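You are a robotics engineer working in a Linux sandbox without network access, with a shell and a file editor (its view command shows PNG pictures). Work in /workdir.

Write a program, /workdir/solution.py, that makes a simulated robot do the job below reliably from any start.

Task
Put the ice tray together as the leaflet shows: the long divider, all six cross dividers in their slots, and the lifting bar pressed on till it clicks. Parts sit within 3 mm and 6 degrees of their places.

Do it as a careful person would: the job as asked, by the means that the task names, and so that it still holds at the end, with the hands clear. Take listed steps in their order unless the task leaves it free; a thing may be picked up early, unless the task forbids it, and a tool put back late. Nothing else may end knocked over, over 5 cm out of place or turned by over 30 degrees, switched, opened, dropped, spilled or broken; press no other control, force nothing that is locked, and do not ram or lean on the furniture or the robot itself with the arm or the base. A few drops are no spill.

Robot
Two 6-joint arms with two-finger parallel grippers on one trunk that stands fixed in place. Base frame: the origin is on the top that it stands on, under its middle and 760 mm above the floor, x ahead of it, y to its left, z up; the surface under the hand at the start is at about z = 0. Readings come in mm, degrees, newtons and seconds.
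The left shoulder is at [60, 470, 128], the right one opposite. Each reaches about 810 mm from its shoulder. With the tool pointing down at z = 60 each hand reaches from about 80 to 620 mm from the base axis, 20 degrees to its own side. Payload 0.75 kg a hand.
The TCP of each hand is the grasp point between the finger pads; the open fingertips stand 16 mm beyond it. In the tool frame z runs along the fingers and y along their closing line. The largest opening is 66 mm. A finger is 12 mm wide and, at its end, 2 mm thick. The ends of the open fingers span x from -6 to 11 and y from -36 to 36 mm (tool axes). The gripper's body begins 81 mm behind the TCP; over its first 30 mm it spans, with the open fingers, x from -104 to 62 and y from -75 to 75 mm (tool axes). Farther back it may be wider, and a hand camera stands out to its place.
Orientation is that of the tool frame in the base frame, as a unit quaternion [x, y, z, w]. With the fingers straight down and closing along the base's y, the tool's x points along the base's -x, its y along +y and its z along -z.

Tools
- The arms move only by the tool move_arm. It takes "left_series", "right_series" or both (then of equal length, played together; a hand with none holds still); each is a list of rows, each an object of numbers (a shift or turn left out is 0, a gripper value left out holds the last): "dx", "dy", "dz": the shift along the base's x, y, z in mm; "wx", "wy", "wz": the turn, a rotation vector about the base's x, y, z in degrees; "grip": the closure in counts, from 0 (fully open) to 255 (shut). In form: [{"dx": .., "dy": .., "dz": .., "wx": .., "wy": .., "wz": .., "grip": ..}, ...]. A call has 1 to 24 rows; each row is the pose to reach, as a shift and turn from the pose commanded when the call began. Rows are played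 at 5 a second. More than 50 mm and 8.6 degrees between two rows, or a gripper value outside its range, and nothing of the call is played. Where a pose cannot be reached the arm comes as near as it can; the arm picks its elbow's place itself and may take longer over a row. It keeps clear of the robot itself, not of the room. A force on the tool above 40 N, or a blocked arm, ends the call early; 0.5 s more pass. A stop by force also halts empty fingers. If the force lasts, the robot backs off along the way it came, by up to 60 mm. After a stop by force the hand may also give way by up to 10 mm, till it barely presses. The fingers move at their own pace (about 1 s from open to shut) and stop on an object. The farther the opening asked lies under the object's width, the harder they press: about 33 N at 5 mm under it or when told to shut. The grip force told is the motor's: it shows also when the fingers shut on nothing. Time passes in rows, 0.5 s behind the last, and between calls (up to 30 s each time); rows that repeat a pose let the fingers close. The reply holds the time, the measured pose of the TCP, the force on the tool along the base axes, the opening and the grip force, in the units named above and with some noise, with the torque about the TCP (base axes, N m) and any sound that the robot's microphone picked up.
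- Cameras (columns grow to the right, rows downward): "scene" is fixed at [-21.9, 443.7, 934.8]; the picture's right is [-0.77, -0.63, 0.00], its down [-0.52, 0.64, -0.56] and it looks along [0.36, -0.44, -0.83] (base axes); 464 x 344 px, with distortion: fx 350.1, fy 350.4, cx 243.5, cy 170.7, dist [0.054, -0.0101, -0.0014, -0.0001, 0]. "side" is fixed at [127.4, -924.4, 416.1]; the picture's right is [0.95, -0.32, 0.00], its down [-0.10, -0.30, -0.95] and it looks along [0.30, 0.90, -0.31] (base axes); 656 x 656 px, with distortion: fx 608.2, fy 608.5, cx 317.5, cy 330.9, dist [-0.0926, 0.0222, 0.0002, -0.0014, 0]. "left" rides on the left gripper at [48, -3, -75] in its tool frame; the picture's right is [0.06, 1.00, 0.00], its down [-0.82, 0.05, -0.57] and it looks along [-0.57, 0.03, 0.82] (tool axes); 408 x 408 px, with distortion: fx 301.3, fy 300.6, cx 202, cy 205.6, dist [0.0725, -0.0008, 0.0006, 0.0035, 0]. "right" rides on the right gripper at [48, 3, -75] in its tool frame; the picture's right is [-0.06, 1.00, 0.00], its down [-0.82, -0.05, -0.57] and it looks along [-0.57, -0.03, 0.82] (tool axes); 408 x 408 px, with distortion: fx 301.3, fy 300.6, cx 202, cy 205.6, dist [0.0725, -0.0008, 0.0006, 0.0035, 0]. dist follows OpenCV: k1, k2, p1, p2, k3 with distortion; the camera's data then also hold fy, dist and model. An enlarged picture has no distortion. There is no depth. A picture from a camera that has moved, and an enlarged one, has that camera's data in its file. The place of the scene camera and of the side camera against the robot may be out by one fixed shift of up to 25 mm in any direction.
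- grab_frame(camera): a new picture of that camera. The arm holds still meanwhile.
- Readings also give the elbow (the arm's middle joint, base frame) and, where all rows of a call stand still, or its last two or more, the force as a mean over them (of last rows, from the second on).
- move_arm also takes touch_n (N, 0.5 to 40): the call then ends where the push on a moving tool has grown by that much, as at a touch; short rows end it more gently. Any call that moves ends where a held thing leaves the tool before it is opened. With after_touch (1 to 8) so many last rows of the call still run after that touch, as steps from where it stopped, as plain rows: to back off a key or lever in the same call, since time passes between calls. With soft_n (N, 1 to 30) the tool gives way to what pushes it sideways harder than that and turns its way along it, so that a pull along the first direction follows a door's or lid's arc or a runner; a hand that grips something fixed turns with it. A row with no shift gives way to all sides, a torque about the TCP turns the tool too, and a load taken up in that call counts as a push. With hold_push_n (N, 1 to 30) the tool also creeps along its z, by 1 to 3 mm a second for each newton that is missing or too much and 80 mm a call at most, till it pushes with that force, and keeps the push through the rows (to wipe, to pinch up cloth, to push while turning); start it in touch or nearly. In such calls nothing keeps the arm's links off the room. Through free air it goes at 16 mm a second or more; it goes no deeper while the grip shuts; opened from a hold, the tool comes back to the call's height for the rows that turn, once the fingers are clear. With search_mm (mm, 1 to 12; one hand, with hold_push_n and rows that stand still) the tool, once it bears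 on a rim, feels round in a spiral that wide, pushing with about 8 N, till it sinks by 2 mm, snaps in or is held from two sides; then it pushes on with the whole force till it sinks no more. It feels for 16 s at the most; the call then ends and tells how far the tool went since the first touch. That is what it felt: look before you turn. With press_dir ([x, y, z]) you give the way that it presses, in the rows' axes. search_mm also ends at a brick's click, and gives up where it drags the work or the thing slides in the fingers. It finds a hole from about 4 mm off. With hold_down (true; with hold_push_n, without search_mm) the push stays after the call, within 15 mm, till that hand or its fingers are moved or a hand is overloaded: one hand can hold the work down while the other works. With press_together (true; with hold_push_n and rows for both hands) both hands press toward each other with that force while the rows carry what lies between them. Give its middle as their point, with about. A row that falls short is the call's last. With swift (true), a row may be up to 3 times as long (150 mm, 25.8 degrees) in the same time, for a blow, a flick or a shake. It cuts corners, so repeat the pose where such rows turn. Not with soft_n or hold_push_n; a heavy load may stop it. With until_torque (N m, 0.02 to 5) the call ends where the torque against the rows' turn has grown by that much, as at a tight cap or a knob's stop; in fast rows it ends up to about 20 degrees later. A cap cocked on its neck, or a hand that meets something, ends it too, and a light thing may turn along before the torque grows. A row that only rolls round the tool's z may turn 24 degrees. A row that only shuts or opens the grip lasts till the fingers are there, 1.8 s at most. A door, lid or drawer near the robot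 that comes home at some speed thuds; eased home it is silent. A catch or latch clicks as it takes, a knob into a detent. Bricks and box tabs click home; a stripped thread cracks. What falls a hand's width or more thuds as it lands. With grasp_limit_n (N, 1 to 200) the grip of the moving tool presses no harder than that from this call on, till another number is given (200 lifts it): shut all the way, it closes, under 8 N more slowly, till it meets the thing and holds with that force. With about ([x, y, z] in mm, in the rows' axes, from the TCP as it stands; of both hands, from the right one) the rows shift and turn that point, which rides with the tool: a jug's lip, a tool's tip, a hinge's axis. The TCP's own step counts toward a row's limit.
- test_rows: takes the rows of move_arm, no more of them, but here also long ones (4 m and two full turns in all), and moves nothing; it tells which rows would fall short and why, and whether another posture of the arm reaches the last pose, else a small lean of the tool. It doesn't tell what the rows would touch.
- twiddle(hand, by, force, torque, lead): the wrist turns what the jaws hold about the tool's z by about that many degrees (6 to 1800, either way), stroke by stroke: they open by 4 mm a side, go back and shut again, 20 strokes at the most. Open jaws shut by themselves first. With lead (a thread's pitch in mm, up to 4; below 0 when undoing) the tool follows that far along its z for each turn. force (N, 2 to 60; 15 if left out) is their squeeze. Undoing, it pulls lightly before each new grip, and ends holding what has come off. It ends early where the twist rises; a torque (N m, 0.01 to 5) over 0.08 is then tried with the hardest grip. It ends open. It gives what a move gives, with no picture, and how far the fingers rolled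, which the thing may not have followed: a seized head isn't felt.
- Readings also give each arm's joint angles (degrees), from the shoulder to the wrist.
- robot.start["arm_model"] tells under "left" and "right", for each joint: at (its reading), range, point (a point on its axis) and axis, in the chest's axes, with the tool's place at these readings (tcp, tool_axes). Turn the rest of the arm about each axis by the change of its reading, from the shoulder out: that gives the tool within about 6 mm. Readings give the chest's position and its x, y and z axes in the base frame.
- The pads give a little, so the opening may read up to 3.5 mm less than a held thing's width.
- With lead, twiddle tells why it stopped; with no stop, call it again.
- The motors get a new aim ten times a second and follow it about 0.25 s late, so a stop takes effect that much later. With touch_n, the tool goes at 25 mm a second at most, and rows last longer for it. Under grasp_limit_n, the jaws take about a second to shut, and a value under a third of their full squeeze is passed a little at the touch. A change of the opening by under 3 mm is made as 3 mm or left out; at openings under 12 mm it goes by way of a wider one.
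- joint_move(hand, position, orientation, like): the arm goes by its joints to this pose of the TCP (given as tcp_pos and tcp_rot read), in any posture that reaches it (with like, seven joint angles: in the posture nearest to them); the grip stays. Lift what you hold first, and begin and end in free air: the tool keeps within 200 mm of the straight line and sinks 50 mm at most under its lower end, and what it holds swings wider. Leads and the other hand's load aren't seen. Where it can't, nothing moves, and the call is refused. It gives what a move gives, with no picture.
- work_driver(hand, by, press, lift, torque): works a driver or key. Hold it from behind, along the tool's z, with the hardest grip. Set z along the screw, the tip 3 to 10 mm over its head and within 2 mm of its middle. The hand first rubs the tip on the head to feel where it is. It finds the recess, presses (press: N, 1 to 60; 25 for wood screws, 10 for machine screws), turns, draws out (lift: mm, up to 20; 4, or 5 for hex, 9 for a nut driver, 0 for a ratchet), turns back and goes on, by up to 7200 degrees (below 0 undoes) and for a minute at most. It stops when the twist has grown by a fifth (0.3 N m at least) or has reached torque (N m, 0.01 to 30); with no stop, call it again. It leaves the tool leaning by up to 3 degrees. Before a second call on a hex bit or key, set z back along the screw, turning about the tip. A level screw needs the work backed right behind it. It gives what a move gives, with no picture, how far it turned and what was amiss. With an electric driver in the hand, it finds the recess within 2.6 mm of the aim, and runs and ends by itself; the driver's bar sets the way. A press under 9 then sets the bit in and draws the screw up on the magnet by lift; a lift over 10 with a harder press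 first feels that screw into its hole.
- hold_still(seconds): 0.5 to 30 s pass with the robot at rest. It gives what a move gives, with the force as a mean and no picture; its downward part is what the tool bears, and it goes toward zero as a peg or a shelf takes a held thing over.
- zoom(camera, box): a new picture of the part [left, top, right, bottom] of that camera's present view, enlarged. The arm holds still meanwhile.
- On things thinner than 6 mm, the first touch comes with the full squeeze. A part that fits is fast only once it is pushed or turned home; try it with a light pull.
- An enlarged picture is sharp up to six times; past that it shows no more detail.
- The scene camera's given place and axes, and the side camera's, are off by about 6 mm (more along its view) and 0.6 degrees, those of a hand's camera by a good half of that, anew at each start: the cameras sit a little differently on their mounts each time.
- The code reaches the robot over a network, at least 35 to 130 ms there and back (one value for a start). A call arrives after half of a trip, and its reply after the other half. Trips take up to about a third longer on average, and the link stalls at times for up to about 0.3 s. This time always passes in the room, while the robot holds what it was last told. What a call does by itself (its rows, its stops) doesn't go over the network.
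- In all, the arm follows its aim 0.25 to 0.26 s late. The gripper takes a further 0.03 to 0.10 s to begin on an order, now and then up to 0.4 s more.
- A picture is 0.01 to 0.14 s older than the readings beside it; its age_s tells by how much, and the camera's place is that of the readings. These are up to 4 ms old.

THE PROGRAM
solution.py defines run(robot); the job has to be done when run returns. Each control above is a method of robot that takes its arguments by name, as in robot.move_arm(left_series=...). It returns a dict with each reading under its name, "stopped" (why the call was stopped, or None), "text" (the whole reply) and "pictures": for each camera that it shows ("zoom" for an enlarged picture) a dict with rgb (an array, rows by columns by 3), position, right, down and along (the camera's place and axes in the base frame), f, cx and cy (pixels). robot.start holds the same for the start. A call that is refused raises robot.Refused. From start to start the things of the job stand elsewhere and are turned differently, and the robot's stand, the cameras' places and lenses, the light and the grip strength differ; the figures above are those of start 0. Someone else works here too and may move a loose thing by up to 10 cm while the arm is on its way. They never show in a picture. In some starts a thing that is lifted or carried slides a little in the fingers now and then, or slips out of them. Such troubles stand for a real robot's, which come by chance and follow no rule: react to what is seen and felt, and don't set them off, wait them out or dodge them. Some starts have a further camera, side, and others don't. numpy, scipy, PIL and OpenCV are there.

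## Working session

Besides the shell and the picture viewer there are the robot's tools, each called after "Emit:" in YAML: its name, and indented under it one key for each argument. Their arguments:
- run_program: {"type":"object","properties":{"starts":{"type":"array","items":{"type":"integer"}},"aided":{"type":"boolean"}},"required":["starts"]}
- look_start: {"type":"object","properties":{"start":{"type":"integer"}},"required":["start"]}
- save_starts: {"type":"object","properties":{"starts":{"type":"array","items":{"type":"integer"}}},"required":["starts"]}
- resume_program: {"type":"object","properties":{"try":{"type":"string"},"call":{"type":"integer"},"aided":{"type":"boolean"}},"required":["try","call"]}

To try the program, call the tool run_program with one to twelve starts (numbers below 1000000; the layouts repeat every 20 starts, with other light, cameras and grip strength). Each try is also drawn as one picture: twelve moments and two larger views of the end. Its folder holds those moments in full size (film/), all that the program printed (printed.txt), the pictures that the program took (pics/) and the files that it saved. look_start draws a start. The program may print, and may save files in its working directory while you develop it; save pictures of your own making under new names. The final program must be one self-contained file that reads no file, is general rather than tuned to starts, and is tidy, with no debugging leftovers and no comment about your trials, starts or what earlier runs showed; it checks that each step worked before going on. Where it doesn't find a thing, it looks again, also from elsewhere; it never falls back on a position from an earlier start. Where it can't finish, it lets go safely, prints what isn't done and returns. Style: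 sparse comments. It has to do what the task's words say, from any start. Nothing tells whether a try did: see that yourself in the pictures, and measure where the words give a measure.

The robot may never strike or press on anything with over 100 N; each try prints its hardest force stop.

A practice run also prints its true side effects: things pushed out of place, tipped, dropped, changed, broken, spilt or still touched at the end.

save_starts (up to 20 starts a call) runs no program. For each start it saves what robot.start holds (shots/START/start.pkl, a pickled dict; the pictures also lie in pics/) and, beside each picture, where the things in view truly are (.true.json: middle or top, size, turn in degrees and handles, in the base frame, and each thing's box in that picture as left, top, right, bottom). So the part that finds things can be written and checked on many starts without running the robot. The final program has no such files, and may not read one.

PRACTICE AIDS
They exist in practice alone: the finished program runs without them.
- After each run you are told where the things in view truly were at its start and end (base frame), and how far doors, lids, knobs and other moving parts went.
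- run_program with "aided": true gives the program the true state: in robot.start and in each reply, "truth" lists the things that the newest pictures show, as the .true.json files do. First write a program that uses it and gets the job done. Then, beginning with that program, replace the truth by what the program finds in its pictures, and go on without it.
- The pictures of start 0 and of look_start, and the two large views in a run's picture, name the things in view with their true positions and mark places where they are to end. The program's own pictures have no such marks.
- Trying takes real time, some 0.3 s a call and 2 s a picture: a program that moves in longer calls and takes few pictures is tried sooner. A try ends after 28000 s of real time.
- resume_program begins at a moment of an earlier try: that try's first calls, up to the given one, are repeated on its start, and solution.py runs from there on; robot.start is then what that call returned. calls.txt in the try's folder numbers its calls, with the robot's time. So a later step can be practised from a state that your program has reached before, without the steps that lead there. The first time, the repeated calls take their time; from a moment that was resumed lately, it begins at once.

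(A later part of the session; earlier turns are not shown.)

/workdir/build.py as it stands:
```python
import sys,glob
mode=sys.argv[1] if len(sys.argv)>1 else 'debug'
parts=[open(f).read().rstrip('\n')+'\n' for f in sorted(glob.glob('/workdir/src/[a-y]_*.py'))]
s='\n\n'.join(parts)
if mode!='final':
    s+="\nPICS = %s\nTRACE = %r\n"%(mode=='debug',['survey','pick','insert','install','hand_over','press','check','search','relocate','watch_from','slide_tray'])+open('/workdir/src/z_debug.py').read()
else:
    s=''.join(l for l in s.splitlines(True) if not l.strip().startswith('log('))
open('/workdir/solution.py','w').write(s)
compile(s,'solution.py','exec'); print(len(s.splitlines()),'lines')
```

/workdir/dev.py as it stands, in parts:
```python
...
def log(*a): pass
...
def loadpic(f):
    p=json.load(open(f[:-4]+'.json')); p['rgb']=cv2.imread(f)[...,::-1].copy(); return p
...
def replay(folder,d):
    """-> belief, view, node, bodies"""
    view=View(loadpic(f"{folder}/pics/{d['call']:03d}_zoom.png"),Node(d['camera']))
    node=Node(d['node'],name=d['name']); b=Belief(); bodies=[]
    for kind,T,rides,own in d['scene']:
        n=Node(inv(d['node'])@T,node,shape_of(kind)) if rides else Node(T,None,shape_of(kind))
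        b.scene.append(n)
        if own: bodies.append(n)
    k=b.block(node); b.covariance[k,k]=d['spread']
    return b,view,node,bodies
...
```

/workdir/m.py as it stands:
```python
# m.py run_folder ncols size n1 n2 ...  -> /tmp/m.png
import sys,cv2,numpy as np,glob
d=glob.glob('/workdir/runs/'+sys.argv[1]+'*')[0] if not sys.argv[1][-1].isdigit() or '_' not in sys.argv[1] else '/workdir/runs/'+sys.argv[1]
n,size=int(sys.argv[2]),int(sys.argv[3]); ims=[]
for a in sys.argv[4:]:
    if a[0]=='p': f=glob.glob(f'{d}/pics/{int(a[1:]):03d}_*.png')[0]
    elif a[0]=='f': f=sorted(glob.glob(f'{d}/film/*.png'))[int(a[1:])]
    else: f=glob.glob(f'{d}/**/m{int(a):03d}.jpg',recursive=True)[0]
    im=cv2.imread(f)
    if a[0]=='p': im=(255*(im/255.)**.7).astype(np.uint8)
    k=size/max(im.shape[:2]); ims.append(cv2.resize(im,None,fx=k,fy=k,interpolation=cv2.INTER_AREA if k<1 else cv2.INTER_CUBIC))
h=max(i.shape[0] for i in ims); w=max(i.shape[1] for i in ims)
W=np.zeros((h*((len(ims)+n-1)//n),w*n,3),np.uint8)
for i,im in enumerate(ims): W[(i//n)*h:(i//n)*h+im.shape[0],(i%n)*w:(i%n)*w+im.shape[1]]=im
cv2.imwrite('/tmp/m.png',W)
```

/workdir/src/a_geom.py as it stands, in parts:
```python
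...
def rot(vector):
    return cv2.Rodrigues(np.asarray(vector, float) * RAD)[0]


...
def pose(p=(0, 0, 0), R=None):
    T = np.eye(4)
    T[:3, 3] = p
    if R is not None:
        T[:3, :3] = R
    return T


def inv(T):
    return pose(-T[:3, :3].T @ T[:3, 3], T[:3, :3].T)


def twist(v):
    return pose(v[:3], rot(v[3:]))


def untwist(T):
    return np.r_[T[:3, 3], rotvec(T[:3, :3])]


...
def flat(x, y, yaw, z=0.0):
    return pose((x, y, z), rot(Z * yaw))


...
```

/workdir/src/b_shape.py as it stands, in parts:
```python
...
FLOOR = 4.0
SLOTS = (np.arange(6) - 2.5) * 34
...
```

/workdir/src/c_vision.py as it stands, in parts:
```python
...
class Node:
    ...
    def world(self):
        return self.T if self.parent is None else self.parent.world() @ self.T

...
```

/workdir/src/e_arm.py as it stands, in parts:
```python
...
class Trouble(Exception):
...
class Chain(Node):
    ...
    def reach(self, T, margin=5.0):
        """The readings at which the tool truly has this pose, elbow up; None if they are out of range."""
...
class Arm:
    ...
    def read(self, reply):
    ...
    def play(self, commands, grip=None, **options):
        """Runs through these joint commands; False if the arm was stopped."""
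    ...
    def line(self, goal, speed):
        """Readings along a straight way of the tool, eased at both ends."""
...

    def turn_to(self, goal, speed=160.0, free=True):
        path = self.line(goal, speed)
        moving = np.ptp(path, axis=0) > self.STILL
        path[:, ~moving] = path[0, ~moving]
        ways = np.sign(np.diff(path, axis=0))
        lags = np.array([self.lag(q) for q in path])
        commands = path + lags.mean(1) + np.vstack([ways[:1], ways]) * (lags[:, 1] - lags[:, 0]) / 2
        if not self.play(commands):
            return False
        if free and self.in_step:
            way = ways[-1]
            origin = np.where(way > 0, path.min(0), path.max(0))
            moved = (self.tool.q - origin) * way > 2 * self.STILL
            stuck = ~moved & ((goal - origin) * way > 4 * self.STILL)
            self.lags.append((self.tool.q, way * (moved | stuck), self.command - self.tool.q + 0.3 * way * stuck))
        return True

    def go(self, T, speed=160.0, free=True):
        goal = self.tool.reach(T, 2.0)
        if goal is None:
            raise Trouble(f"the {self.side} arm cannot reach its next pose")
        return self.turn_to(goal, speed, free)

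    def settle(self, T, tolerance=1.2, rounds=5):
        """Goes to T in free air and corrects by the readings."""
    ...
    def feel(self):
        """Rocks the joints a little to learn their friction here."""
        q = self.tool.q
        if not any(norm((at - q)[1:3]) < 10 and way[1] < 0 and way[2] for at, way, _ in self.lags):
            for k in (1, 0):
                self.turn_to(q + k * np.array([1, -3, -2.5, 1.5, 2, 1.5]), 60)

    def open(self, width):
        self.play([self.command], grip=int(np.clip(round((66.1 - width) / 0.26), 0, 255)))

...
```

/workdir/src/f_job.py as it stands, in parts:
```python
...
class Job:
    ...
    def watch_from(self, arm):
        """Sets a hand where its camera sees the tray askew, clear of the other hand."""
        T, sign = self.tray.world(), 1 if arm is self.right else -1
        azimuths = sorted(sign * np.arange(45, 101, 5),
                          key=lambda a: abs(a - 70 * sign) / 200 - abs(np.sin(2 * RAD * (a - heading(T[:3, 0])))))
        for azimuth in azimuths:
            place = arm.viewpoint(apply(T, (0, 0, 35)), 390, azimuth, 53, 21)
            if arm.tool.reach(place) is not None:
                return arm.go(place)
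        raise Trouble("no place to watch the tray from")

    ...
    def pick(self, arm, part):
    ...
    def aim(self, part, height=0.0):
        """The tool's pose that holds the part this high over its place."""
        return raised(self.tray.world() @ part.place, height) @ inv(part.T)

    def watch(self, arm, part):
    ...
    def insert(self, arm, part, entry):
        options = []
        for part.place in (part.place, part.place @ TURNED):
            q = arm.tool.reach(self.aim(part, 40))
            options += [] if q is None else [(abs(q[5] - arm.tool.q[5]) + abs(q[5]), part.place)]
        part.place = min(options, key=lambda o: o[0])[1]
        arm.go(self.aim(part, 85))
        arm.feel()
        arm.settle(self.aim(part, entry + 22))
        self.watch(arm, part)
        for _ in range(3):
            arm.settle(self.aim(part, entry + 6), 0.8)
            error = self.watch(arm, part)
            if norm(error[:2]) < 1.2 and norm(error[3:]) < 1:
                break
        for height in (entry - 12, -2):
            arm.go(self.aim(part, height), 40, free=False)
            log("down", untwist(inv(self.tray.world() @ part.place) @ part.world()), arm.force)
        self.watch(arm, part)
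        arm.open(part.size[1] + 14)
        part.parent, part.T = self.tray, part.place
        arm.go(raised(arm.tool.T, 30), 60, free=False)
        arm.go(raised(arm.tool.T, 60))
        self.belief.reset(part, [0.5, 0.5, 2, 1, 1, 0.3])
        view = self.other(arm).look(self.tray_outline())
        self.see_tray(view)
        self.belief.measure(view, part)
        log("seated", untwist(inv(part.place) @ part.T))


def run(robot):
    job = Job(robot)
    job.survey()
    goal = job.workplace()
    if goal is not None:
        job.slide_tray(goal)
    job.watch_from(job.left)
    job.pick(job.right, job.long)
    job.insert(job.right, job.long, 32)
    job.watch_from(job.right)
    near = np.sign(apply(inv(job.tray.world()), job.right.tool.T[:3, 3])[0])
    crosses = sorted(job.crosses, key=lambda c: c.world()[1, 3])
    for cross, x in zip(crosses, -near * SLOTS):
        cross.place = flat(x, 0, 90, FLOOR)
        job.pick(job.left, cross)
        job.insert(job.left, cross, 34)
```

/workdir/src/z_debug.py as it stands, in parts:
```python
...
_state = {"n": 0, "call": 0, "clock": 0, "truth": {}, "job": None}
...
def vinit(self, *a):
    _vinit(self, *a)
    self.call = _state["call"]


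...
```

```bash
cd /workdir; for d in runs/014_start*; do grep -v ' m[0-9]* ' $d/log.txt | cut -c1-150 | grep -v 'watch_from\|at grasp\|held' | tail -n +3; done
```

```text
[ 28  42.8] gap 2.4
[ 29  45.8] slid [ 0.7  0.7  0.3  0.1  0.  -1.1] [ 2.4 -5.5  3.4]
[ 35  56.2] > pick right long divider
[ 54  79.4] > insert right long divider 
[ 61  89.7] error [ 3.8  2.6 52.5  0.9 -0.5  0.4] [0.2 0.2 0.3 0.2 0.2 0.1]
[ 68  97.2] error [-0.8 -0.7 40.7  0.2  0.2  0. ] [0.2 0.2 0.2 0.1 0.1 0.1]
[ 69 100.7] down [ 0.9  0.9 22.7 -0.   0.1 -0.1] [1.7 2.6 3.6]
[ 70 102.8] down [-1.  -0.5 12.5 -0.6  0.8 -0.2] [-2.7 -3.9 18. ]
[ 72 102.8] error [ 1.8  0.2 12.9 -0.3 -6.4 -0. ] [0.2 0.2 0.2 0.1 0.2 0.1]
[ 76 109.0] seated [ 1.5 -0.4 12.9 -1.9 -5.6  0.1]
[ 77 113.9] > pick left cross divider
[ 95 138.4] > insert left cross divider 
[100 144.5] error [ 0.4 -3.1 56.5 -0.5  0.3  0.6] [0.2 0.2 0.3 0.1 0.2 0.1]
[103 148.9] error [-0.1  0.5 40.1 -0.  -0.2  0.1] [0.2 0.2 0.3 0.1 0.2 0.1]
[104 152.9] down [ 0.5  0.2 22.1  0.  -0.   0. ] [ 0.8 -1.5  1.6]
[105 155.0] down [-0.4  0.6 -1.7 -0.1  0.1  0.2] [ 0.8 -0.2  4.1]
[107 155.0] error [-0.4  0.5  0.2  0.1  1.3 -0.1] [0.3 0.2 0.3 0.2 0.2 0.1]
[111 161.3] seated [ 0.   0.1 -0.4 -0.5  0.5  0. ]
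[111 161.3] > pick left cross divider
[129 186.2] > insert left cross divider 
[133 191.3] error [-0.3 -1.4 58.3 -0.2  0.7  0.1] [0.2 0.2 0.2 0.1 0.1 0.1]
[140 199.8] error [-0.6  0.8 42.8  0.2  0.1  0.1] [0.2 0.2 0.2 0.1 0.1 0.1]
[141 204.3] down [ 0.7 -0.4 22.3  0.1  0.2  0.2] [ 0.4 -1.3  1.8]
[142 206.4] down [-0.7 -0.5  0.   0.1  0.3  0.3] [-0.1 -0.1  6.9]
[144 206.4] error [-0.8 -0.3 -0.1  0.1  1.   0. ] [0.2 0.2 0.2 0.1 0.2 0.1]
[148 213.5] seated [-0.5 -0.4 -0.4 -0.5  0.9 -0.2]
[148 213.5] > pick left cross divider
[163 235.2] > insert left cross divider 
[169 242.2] error [-2.3 -1.  58.4  0.1  0.8 -0.2] [0.2 0.2 0.2 0.1 0.1 0.1]
[172 247.3] error [ 0.2  0.1 39.6 -0.2  0.1 -0.3] [0.2 0.2 0.2 0.1 0.1 0.1]
[173 252.6] down [-0.2  0.2 22.9 -0.1  0.1 -0.4] [ 0.  -0.4  2.2]
[174 254.6] down [-1.4  0.3  0.3 -0.1  0.1 -0.3] [ 0.8 -2.5 11.4]
[176 254.6] error [-0.4  0.3  0.5 -0.   1.3 -0.4] [0.2 0.2 0.2 0.1 0.2 0.1]
[180 261.7] seated [ 0.1 -0.3 -0.6 -0.4  0.7 -0.3]
[180 261.7] > pick left cross divider
[194 282.9] > insert left cross divider 
[198 287.8] error [-1.6 -1.7 59.9  0.   1.   0.2] [0.2 0.2 0.2 0.1 0.1 0.1]
[203 295.4] error [-1.  -0.2 40.4  0.1  0.2 -0. ] [0.2 0.2 0.2 0.1 0.1 0.1]
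[204 301.0] down [-1.1  0.6 28.   0.1  0.2 -0.1] [-0.3  1.6  5.8]
[205 303.1] down [-0.6 -0.1 -1.3  0.2 -0.2 -0.1] [ 1.3 -0.4  3.1]
[207 303.1] error [ 0.1  0.2  0.7  0.1  1.3 -0. ] [0.3 0.2 0.2 0.1 0.2 0.1]
[211 311.2] seated [ 0.1 -0.1 -0.  -1.1  0.8 -0.3]
[211 311.2] > pick left cross divider
[226 333.4] > insert left cross divider 
[234 342.9] error [-1.5  0.4 60.7 -0.1  0.5  0.2] [0.2 0.2 0.2 0.2 0.2 0.1]
[240 351.7] error [ 0.1 -0.2 41.3 -0.2 -0.1 -0.3] [0.2 0.2 0.2 0.1 0.1 0.1]
[241 357.6] down [-0.3 -0.8 25.5 -0.2 -0.3 -0.2] [-0.5 -0.2  6.9]
[242 359.7] down [-1.5 -1.  -1.1 -0.1  0.1 -0.3] [ 1.3 -2.9 13.2]
[244 359.7] error [-0.9 -0.2  0.2 -0.3  1.   0.3] [0.2 0.2 0.2 0.1 0.2 0.1]
[248 367.8] seated [-0.7 -0.5  0.3 -1.5  0.7  0.1]
[248 367.8] > pick left cross divider
[263 389.9] > insert left cross divider 
[267 395.0] error [-3.2 -0.5 59.7 -1.   0.2 -0.5] [0.2 0.2 0.2 0.2 0.2 0.1]
[270 401.1] error [-0.1 -0.3 40.   0.1  0.7  0.1] [0.2 0.2 0.2 0.1 0.1 0.1]
[271 407.5] down [ 1.   0.9 23.7  0.2  0.1  0.1] [ 0.2 -0.8  1.8]
[272 409.6] down [-0.6  0.4  0.4  0.2  0.1  0. ] [-0.2 -0.3  5.4]
[274 409.6] error [ 0.3 -0.   1.  -0.1 -0.6  0.4] [0.3 0.2 0.2 0.2 0.2 0.1]
[278 418.1] seated [-0.2 -0.   0.1 -0.2  0.4  0.3]
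[278 418.1] tray [293.8 -11.1  -0.1] 28.4
[278 418.1] rack [306.5 256.7   0.3] 91.1
[278 418.1] board [ 300.7 -310.3    0.1] -88.8
[278 418.1] left offsets [-0.7  0.6 -1.3  0.7  2.   3.1]
[278 418.1] right offsets [-0.  -1.1  0.7  0.1 -0.3 -4.5]
[278 418.1] cpu 122.137654523
[ 29  40.9] gap 2.5
[ 30  43.9] slid [1.6 0.1 0.4 0.1 0.2 0.3] [ 2.7  5.2 -2.6]
[ 36  52.5] > pick right long divider
[ 54  74.0] > insert right long divider 
[ 61  84.3] error [ 3.7  1.6 58.3  0.4 -1.  -0. ] [0.2 0.2 0.3 0.2 0.1 0.1]
[ 66  89.6] error [ 0.4 -0.2 38.6 -0.2 -0.  -0.1] [0.2 0.2 0.2 0.1 0.1 0.1]
[ 67  93.1] down [ 0.5 -0.5 18.6 -0.4  0.  -0.1] [1.2 1.5 1.4]
[ 68  94.5] down [ 0.6 -0.4 -1.1 -0.2  0.  -0.2] [-0.9  0.4  8.1]
[ 70  94.5] error [ 0.5 -0.1 -0.4 -0.3  0.1  0. ] [0.2 0.2 0.2 0.2 0.1 0.1]
[ 74  99.9] seated [ 0.3 -0.  -0.4  0.7  0.   0.1]
[ 75 106.0] > pick left cross divider
[ 91 125.8] > insert left cross divider 
[100 137.3] error [ 7.   3.7 54.4 -0.5 -0.3  0.5] [0.2 0.2 0.3 0.1 0.2 0.1]
[103 141.1] error [ 0.3  0.4 39.5 -0.  -0.1  0.1] [0.2 0.2 0.3 0.1 0.1 0.1]
[104 145.1] down [ 0.  -1.1 22.1  0.1 -0.1  0. ] [-0.8 -0.7  1.1]
[105 147.1] down [-0.4 -0.6  0.9  0.1 -0.2  0. ] [-0.6  0.8 16.9]
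[107 147.1] error [-1.   0.1  0.2  0.   0.2  0.1] [0.3 0.2 0.3 0.1 0.2 0.1]
[111 153.2] seated [-0.4 -0.3 -0.8 -0.   0.   0.1]
[111 153.2] > pick left cross divider
[127 174.6] > insert left cross divider 
[131 180.1] error [ 1.2  1.2 54.4 -0.2  0.1  0.1] [0.2 0.2 0.2 0.1 0.1 0.1]
[136 185.3] error [-0.4  0.  40.4 -0.   0.   0.1] [0.2 0.2 0.2 0.1 0.1 0.1]
[137 188.7] down [ 1.2  0.1 23.  -0.1  0.   0.1] [ 0.2 -1.3  1.9]
[138 190.7] down [ 1.  -0.7 -0.1 -0.1 -0.1  0.3] [ 0.   1.4 12.9]
[140 190.7] error [-0.9 -0.4 -0.5 -0.2  0.3  0.1] [0.3 0.2 0.2 0.1 0.2 0.1]
[144 197.2] seated [-0.6 -0.5 -0.9 -0.1  0.3 -0.1]
[144 197.2] > pick left cross divider
[159 219.2] > insert left cross divider 
[163 224.8] error [ 1.8  1.7 53.6 -0.3 -0.3  0.2] [0.2 0.2 0.2 0.1 0.1 0.1]
[166 228.4] error [ 0.5 -0.  39.3 -0.  -0.1 -0.2] [0.2 0.2 0.2 0.1 0.1 0.1]
[167 232.2] down [ 1.1 -0.2 22.3 -0.1 -0.1 -0.1] [ 0.7 -1.1  2. ]
[168 234.2] down [ 0.2 -0.5 -0.7 -0.  -0.   0.1] [ 0.2 -0.6  9.3]
[170 234.2] error [-0.6 -0.4 -0.5 -0.1  0.5 -0.1] [0.3 0.2 0.2 0.1 0.2 0.1]
[174 240.1] seated [-0.5 -0.5 -1.  -0.1  0.5 -0.3]
[174 240.1] > pick left cross divider
[190 263.0] > insert left cross divider 
[194 268.6] error [-1.1  2.2 54.2  1.2  0.6  0.1] [0.2 0.2 0.2 0.1 0.1 0.1]
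[197 272.4] error [-0.3  0.2 40.5  0.2  0.2  0.3] [0.2 0.2 0.2 0.1 0.1 0.1]
[198 276.4] down [ 0.6  0.2 23.2  0.   0.   0.1] [ 0.1 -1.6  2.2]
[199 278.4] down [ 0.9  0.2 -1.4  0.1  0.1 -0. ] [ 1.3 -1.2  8.6]
[201 278.4] error [-0.4 -0.1 -0.8  0.   1.  -0.1] [0.3 0.2 0.2 0.2 0.2 0.1]
[205 286.1] seated [-0.3 -0.3 -0.5 -1.2  0.4 -0.2]
[205 286.1] > pick left cross divider
[221 309.6] > insert left cross divider 
[228 320.2] error [-0.3 -0.1 57.1  0.  -0.5  0.3] [0.2 0.2 0.2 0.1 0.2 0.1]
[232 326.2] error [-0.2  1.2 39.5  1.7  0.6 -0. ] [0.2 0.2 0.2 0.1 0.1 0.1]
[237 332.8] error [ 0.5  0.1 40.1  0.1 -0.3  0.1] [0.2 0.2 0.2 0.1 0.1 0.1]
[238 337.7] down [ 0.8 -1.3 21.5 -0.1 -0.2 -0.1] [ 0.2 -0.8  1.4]
[239 339.0] down [ 0.7 -0.8 -1.2 -0.2 -0.1 -0.2] [ 0.3 -1.   7.3]
[241 339.0] error [-1.5  0.1 -1.4 -0.3  1.3 -0.1] [0.3 0.2 0.2 0.2 0.2 0.1]
[245 346.1] seated [-0.5 -0.4 -0.8 -1.4 -0.  -0.1]
[245 346.1] > pick left cross divider
[259 368.2] > insert left cross divider 
[263 373.7] error [ 1.2 -1.8 56.2  0.1 -0.8 -0.1] [0.3 0.2 0.2 0.2 0.2 0.1]
[270 382.1] error [-0.3 -1.9 40.4  0.   0.3 -0.2] [0.2 0.2 0.2 0.1 0.2 0.1]
[276 390.1] error [ 0.2 -0.2 40.2  0.1 -0.2 -0.2] [0.2 0.2 0.2 0.1 0.1 0.1]
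[277 394.2] down [ 1.8  0.1 21.1  0.1 -0.4 -0.1] [ 1.6 -1.2  2. ]
[278 395.6] down [ 2.3  0.3 -0.5 -0.  -0.2 -0.1] [ 0.1 -0.2  9.6]
[280 395.6] error [-0.5  0.  -1.2 -0.1  0.5 -0.3] [0.3 0.2 0.2 0.1 0.2 0.1]
[284 403.8] seated [-0.2 -0.2 -0.4 -1.6 -0.2 -0.2]
[284 403.8] tray [268.6   7.1   0. ] 178.0
[284 403.8] rack [314.3 262.3   0.1] 87.1
[284 403.8] board [ 301.6 -294.4   -0.1] -91.8
[284 403.8] left offsets [ 0.2  0.2 -0.4  2.  -3.6  2.9]
[284 403.8] right offsets [-1.3 -1.   0.2  2.6  1.1  1. ]
[284 403.8] cpu 121.197652181
```

```bash
cd /workdir; sed -n '/insert right long/,/seated/p' runs/014_start17/log.txt | cut -c1-130; python3 m.py 014_start17 2 900 p67 p71
```

```text
[ 54  79.4] > insert right long divider 
[ 60  89.7] m020 L tray     q=0.88 d=[ 4.  -1.5  4.3 -0.9 -0.6 -0. ] s=[3.1 2.5 2.8 0.4 0.3 0.4] t=0.5
[ 60  89.7] m021 L long div q=0.80 d=[ 4.8  2.2 -1.2  0.3 -0.6  0.3] s=[3.2 3.3 4.1 0.5 1.6 0.6] t=0.3
[ 61  89.7] m022 R tray     q=0.89 d=[ 0.7  1.  -1.   0.2  0.2 -0. ] s=[1.5 0.8 1.9 0.3 0.3 0.2] t=0.3
[ 61  89.7] m023 R long div q=0.74 d=[-0.5  0.2 -0.7  0.5  0.1 -0.1] s=[0.4 0.2 0.5 0.2 0.2 0.1] t=0.5
[ 61  89.7] error [ 3.8  2.6 52.5  0.9 -0.5  0.4] [0.2 0.2 0.3 0.2 0.2 0.1]
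[ 67  97.2] m024 L tray     q=0.89 d=[-0.4  0.2 -1.1  0.2  0.1 -0.2] s=[0.6 0.6 0.4 0.1 0.1 0.2] t=0.4
[ 67  97.2] m025 L long div q=0.82 d=[-0.  -0.2 -0.1  0.2 -0.1 -0.1] s=[1.6 0.8 2.6 0.3 1.5 0.2] t=0.3
[ 68  97.2] m026 R tray     q=0.89 d=[-0.9 -0.6 -0.1  0.2  0.3  0.1] s=[0.7 0.6 0.8 0.2 0.2 0.2] t=0.4
[ 68  97.2] m027 R long div q=0.74 d=[-0.2  0.1 -0.2  0.1 -0.  -0. ] s=[0.4 0.1 0.4 0.2 0.2 0.1] t=0.5
[ 68  97.2] error [-0.8 -0.7 40.7  0.2  0.2  0. ] [0.2 0.2 0.2 0.1 0.1 0.1]
[ 69 100.7] down [ 0.9  0.9 22.7 -0.   0.1 -0.1] [1.7 2.6 3.6]
[ 70 102.8] down [-1.  -0.5 12.5 -0.6  0.8 -0.2] [-2.7 -3.9 18. ]
[ 71 102.8] m028 L tray     q=0.87 d=[-0.1  0.  -1.1 -0.3 -0.1 -0. ] s=[0.6 0.6 0.3 0.1 0.1 0.2] t=0.4
[ 71 102.8] m029 L long div q=0.72 d=[ 2.9  0.4 -0.   0.  -7.4 -0.2] s=[1.6 0.7 2.6 0.3 1.5 0.2] t=0.7
[ 72 102.8] m030 R tray     q=0.87 d=[-0.9 -0.3  0.3  0.3  0.2 -0.1] s=[0.6 0.5 0.7 0.1 0.1 0.2] t=0.4
[ 72 102.8] m031 R long div q=0.78 d=[-0.3  0.2 -0.9  0.3  0.2  0. ] s=[0.3 0.1 0.4 0.2 0.2 0.1] t=0.4
[ 72 102.8] error [ 1.8  0.2 12.9 -0.3 -6.4 -0. ] [0.2 0.2 0.2 0.1 0.2 0.1]
[ 76 109.0] m032 L tray     q=0.56 d=[ 0.3  0.5 -0.5 -0.  -0.1  0. ] s=[0.2 0.3 0.3 0.1 0.1 0.1] t=0.9
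[ 76 109.0] m033 L long div q=0.55 d=[ 1.9 -0.4 12.9 -2.1 -5.9 -0. ] s=[0.5 0.6 2.  1.  1.  0.3] t=0.6
[ 76 109.0] seated [ 1.5 -0.4 12.9 -1.9 -5.6  0.1]Traceback (most recent call last):
  File "/workdir/m.py", line 6, in <module>
    if a[0]=='p': f=glob.glob(f'{d}/pics/{int(a[1:]):03d}_*.png')[0]
                    ~~~~~~~~~~~~~~~~~~~~~~~~~~~~~~~~~~~~~~~~~~~~~^^^
IndexError: list index out of range
```

View /tmp/m.png

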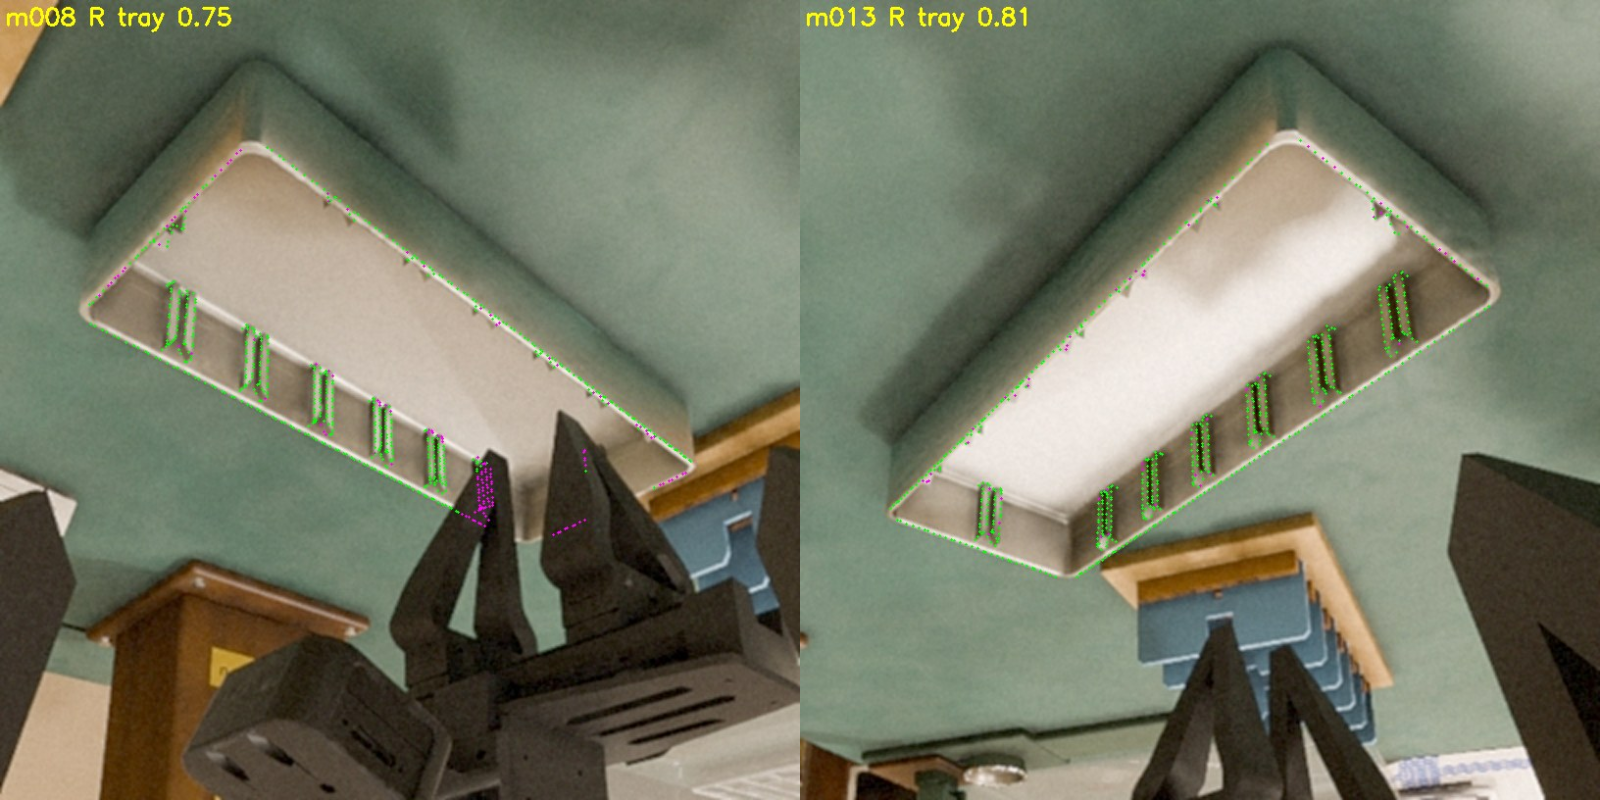

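```bash
cd /workdir; ls runs/014_start17/pics | wc -l; ls runs/014_start17/pics | tr '\n' ' ' | head -c 900; echo; ls runs/014_start17 | wc -l; ls runs/014_start17 | grep -v jpg; du -sh runs; df -h . | tail -1; rm /tmp/m.png; python3 m.py 014_start17 2 900 25 29
```

```text
186
000_left.json 000_left.png 000_right.json 000_right.png 000_scene.json 000_scene.png 000_side.json 000_side.png 002_zoom.json 002_zoom.png 004_zoom.json 004_zoom.png 008_zoom.json 008_zoom.png 009_zoom.json 009_zoom.png 012_zoom.json 012_zoom.png 014_zoom.json 014_zoom.png 025_zoom.json 025_zoom.png 026_zoom.json 026_zoom.png 028_zoom.json 028_zoom.png 029_zoom.json 029_zoom.png 041_zoom.json 041_zoom.png 042_zoom.json 042_zoom.png 050_zoom.json 050_zoom.png 054_zoom.json 054_zoom.png 057_zoom.json 057_zoom.png 067_zoom.json 067_zoom.png 074_zoom.json 074_zoom.png 075_zoom.json 075_zoom.png 083_zoom.json 083_zoom.png 084_zoom.json 084_zoom.png 088_zoom.json 088_zoom.png 089_zoom.json 089_zoom.png 094_zoom.json 094_zoom.png 102_zoom.json 102_zoom.png 105_zoom.json 105_zoom.png 108_zoom.json 108_zoom.png 117_zoom.json 117_zoom.png 122_zoom.json 122_zoom.png 123_zoom.json 123_zoom.png 125_z
161
calls.txt
dump.pkl
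film
film.png
log.txt
pics
printed.txt
solution.py
289M	runs
/dev/vda        252G  1.9G   80G   3% /
```

```bash
cd /workdir; head -16 runs/014_start17/calls.txt; wc -l runs/014_start17/calls.txt; cat runs/014_start17/pics/008_zoom.json | head -c 400
```

```text
1 0.9 s joint_move
2 1.0 s zoom
3 2.2 s joint_move
4 2.3 s zoom
5 6.0 s move_arm
6 8.0 s move_arm
7 8.2 s zoom
8 9.4 s zoom
9 14.7 s move_arm
10 14.8 s zoom
11 18.7 s move_arm
12 18.8 s zoom
13 22.4 s move_arm
14 23.6 s move_arm
15 26.5 s move_arm
16 28.6 s move_arm
278 runs/014_start17/calls.txt
{"position": [137.3, -314.0, 386.7], "right": [0.0623, 0.998, 0.0097], "down": [0.8114, -0.0563, 0.5819], "along": [0.5813, -0.0284, -0.8133], "f": 310.0, "cx": 203.3, "cy": 205.7, "age_s": 0.018}
```

View /tmp/m.png

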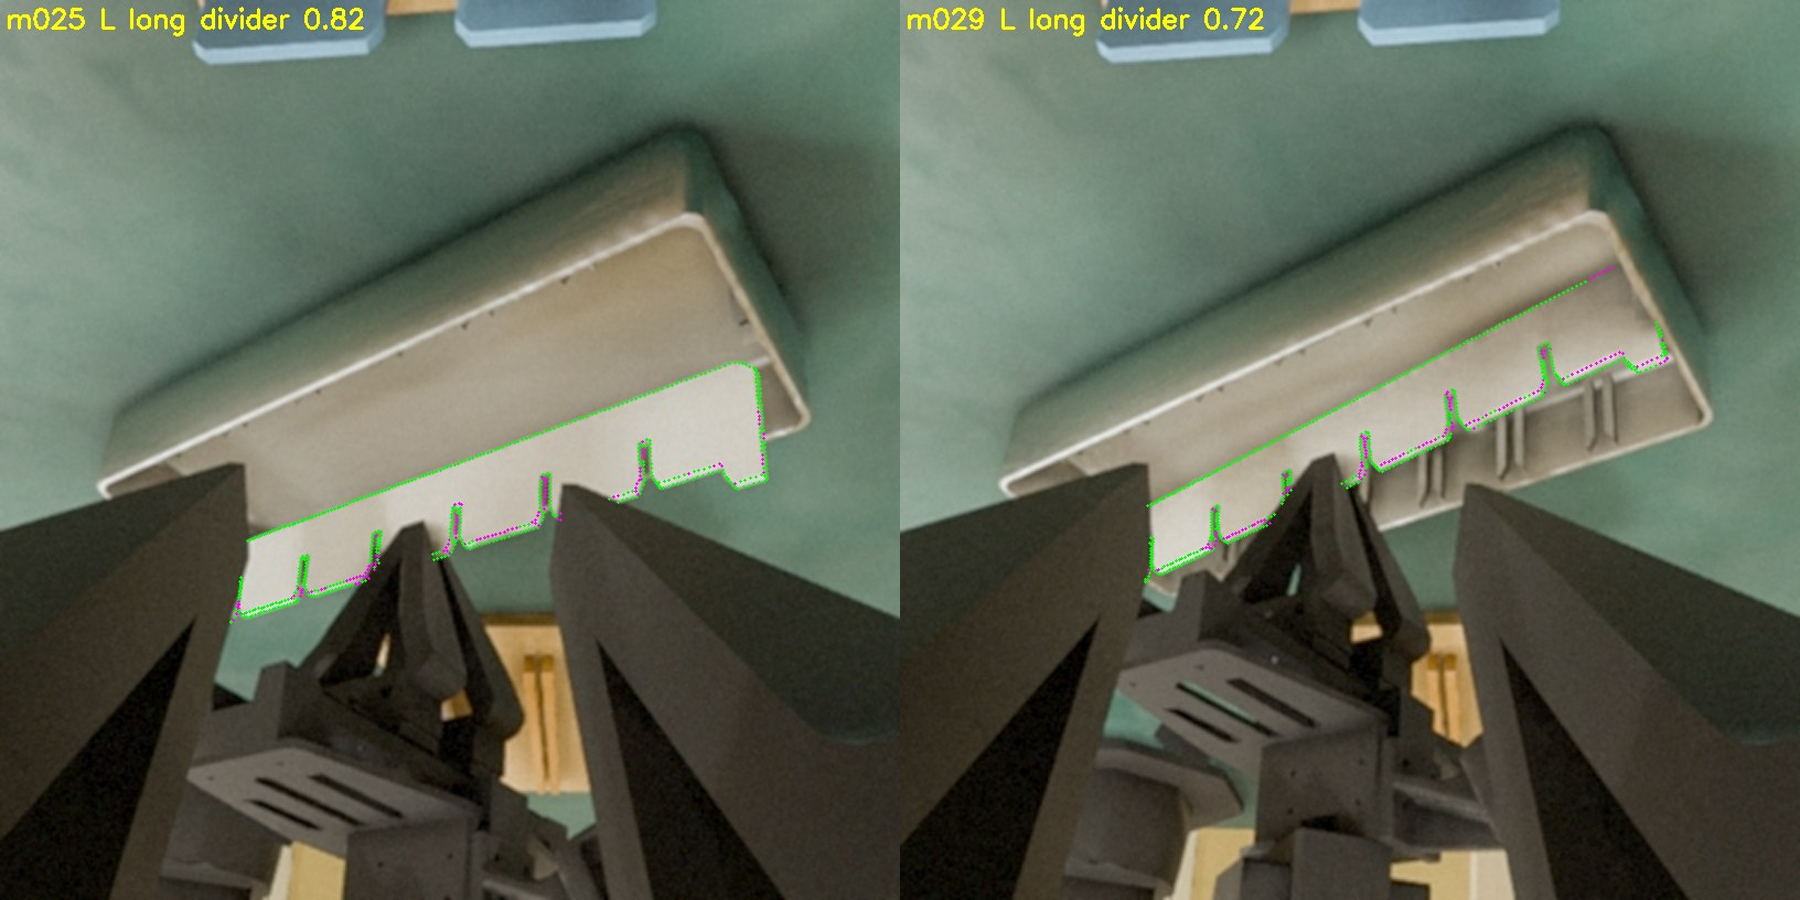

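```bash
cd /workdir; python3 - <<'E'
s=open('src/e_arm.py').read()
s=s.replace('''    def turn_to(self, goal, speed=160.0, free=True):
        path = self.line(goal, speed)
        moving''','''    def follow(self, path, free=True):
        path = np.array(path)
        moving''')
s=s.replace("((goal - origin) * way > 4 * self.STILL)","((path[-1] - origin) * way > 4 * self.STILL)")
s=s.replace('''    def go(self, T, speed=160.0, free=True):
        goal = self.tool.reach(T, 2.0)
        if goal is None:
            raise Trouble(f"the {self.side} arm cannot reach its next pose")
        return self.turn_to(goal, speed, free)
''','''    def angles(self, T):
        q = self.tool.reach(T, 2.0)
        if q is None:
            raise Trouble(f"the {self.side} arm cannot reach its next pose")
        return q

    def go(self, T, speed=160.0, free=True):
        return self.follow(self.line(self.angles(T), speed), free)

    def wiggle(self, first, last, radius, turns):
        """Circles on its way from one pose to another, so that an edge finds its slot."""
        path = [self.tool.q]
        for t in np.linspace(0, 1, 6 * turns + 1)[1:]:
            offset = rot(Z * 360 * turns * t) @ X * radius * min(1, 5 * t, 5 * (1 - t))
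            path.append(self.angles(pose(offset) @ first @ twist(t * untwist(inv(first) @ last))))
        return self.follow(path, free=False)
''')
s=s.replace("self.turn_to(q + k * np.array([1, -3, -2.5, 1.5, 2, 1.5]), 60)","self.follow(self.line(q + k * np.array([1, -3, -2.5, 1.5, 2, 1.5]), 60))")
open('src/e_arm.py','w').write(s)

s=open('src/f_job.py').read()
s=s.replace('''            if arm.tool.reach(place) is not None:
                return arm.go(place)''','''            if arm.tool.reach(place) is not None:
                arm.go(place)
                return arm.open(66)''')
a=s.index("        for height in (entry - 12, -2):"); b=s.index("        arm.open(part.size[1] + 14)")
s=s[:a]+'''        if part is self.bar:
            arm.wiggle(self.aim(part, entry + 1), self.aim(part, entry - 8), 1.5, 2)
            self.watch(arm, part)
            arm.settle(self.aim(part, 10))
            self.watch(arm, part)
            arm.wiggle(self.aim(part, 8), self.aim(part, 1), 1.2, 2)
            self.watch(arm, part)
            for force in (10, 18, 26, 30):
                arm.play([arm.command] * 10, hold_push_n=force)
                log("press", force, arm.force, arm.reply["text"][:60], [k for k in arm.reply if "left" not in k and "right" not in k])
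                log(arm.reply["text"][-400:])
                self.watch(arm, part)
        else:
            arm.wiggle(self.aim(part, entry + 1), self.aim(part, entry - 14), 1.5, 4)
            log("down", untwist(inv(self.tray.world() @ part.place) @ part.world()), arm.force)
            self.watch(arm, part)
            arm.go(self.aim(part, -2), 40, free=False)
            log("down", untwist(inv(self.tray.world() @ part.place) @ part.world()), arm.force)
            self.watch(arm, part)
'''+s[b:]
s=s.replace('''    for cross, x in zip(crosses, -near * SLOTS):
        cross.place = flat(x, 0, 90, FLOOR)
        job.pick(job.left, cross)
        job.insert(job.left, cross, 34)
''','''    for cross, x in list(zip(crosses, -near * SLOTS))[:2]:
        cross.place = flat(x, 0, 90, FLOOR)
        job.pick(job.left, cross)
        job.insert(job.left, cross, 34)
    job.watch_from(job.left)
    job.bar.T, job.bar.parent = flat(0, -30, 0, 16), job.board
    job.belief.scene.append(job.bar)
    job.pick(job.right, job.bar)
    job.insert(job.right, job.bar, 20)
''')
open('src/f_job.py','w').write(s)
s=open('src/z_debug.py').read()
s=s.replace('''    self.call = _state["call"]''','''    self.call = _state["zoom"] = _state.get("zoom", -1) + 1''')
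open('src/z_debug.py','w').write(s)
s=open('dev.py').read()
s=s.replace('''loadpic(f"{folder}/pics/{d['call']:03d}_zoom.png")''','''loadpic(sorted(glob.glob(folder+'/pics/*_zoom.png'),key=lambda f:int(f.split('/')[-1].split('_')[0]))[d['call']])''')
open('dev.py','w').write(s)
E
python3 build.py
```

```text
1250 lines
```

Emit:
run_program:
  starts: [17]

```text
start 17: the program ran to its end; ended at 343 s after 227 calls; force stops 0; side effects: none; picture: runs/015_start17/film.png
truly, at the start (base frame, mm): ice tray middle [341.0, -11.0, 18.0], turned 87.0 degrees; long divider middle [329.0, -310.0, 31.0], turned -88.0 degrees; cross divider middle [308.0, 355.0, 34.0], turned 0.0 degrees; cross divider middle [308.0, 317.0, 34.0], turned 0.0 degrees; cross divider middle [308.0, 279.0, 34.0], turned 0.0 degrees; cross divider middle [308.0, 241.0, 34.0], turned 0.0 degrees; cross divider middle [308.0, 203.0, 34.0], turned 0.0 degrees; cross divider middle [308.0, 165.0, 34.0], turned 0.0 degrees; lifting bar middle [269.0, -312.0, 34.0], turned -88.0 degrees; divider rack middle [308.0, 260.0, 11.0], turned -90.0 degrees; drying board middle [299.0, -311.0, 11.0], turned -88.0 degrees; coffee mill crank middle [650.0, -14.0, 237.0], turned to 0.0 degrees (shut 0.0, open 360.0); nutcracker lever middle [667.0, 412.0, 200.0], turned to 100.0 degrees (shut 0.0, open 100.0); ice tray leaflet middle [624.0, -281.0, 133.0], turned -98.0 degrees
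truly, at the end (base frame, mm): ice tray middle [286.0, -4.0, 18.0], turned 28.0 degrees; long divider middle [285.0, -5.0, 25.0], turned -152.0 degrees; cross divider middle [308.0, 354.0, 34.0], turned 0.0 degrees; cross divider middle [308.0, 315.0, 34.0], turned 0.0 degrees; cross divider middle [308.0, 277.0, 34.0], turned 0.0 degrees; cross divider middle [308.0, 239.0, 34.0], turned 0.0 degrees; cross divider middle [240.0, -28.0, 28.0], turned -62.0 degrees; cross divider middle [211.0, -44.0, 28.0], turned -62.0 degrees; lifting bar middle [286.0, -6.0, 50.0], turned -152.0 degrees; divider rack middle [308.0, 258.0, 11.0], turned -90.0 degrees; drying board middle [299.0, -311.0, 11.0], turned -89.0 degrees; nutcracker middle [527.0, 412.0, 29.0], turned -90.0 degrees; nutcracker lever middle [667.0, 412.0, 200.0], turned to 100.0 degrees (shut 0.0, open 100.0); crisper box middle [475.0, 556.0, 86.0], turned -90.0 degrees; coffee mill crank middle [650.0, -14.0, 237.0], turned to 0.0 degrees (shut 0.0, open 360.0); ice tray leaflet middle [624.0, -281.0, 133.0], turned -98.0 degrees
truly, parts that move: coffee mill crank turns from 0 (shut) to 360 (open) degrees: 0 at the start, 0 to 0 on the way, 0 at the end; nutcracker lever turns from 0 (shut) to 100 (open) degrees: 100 at the start, 100 to 100 on the way, 100 at the end
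```

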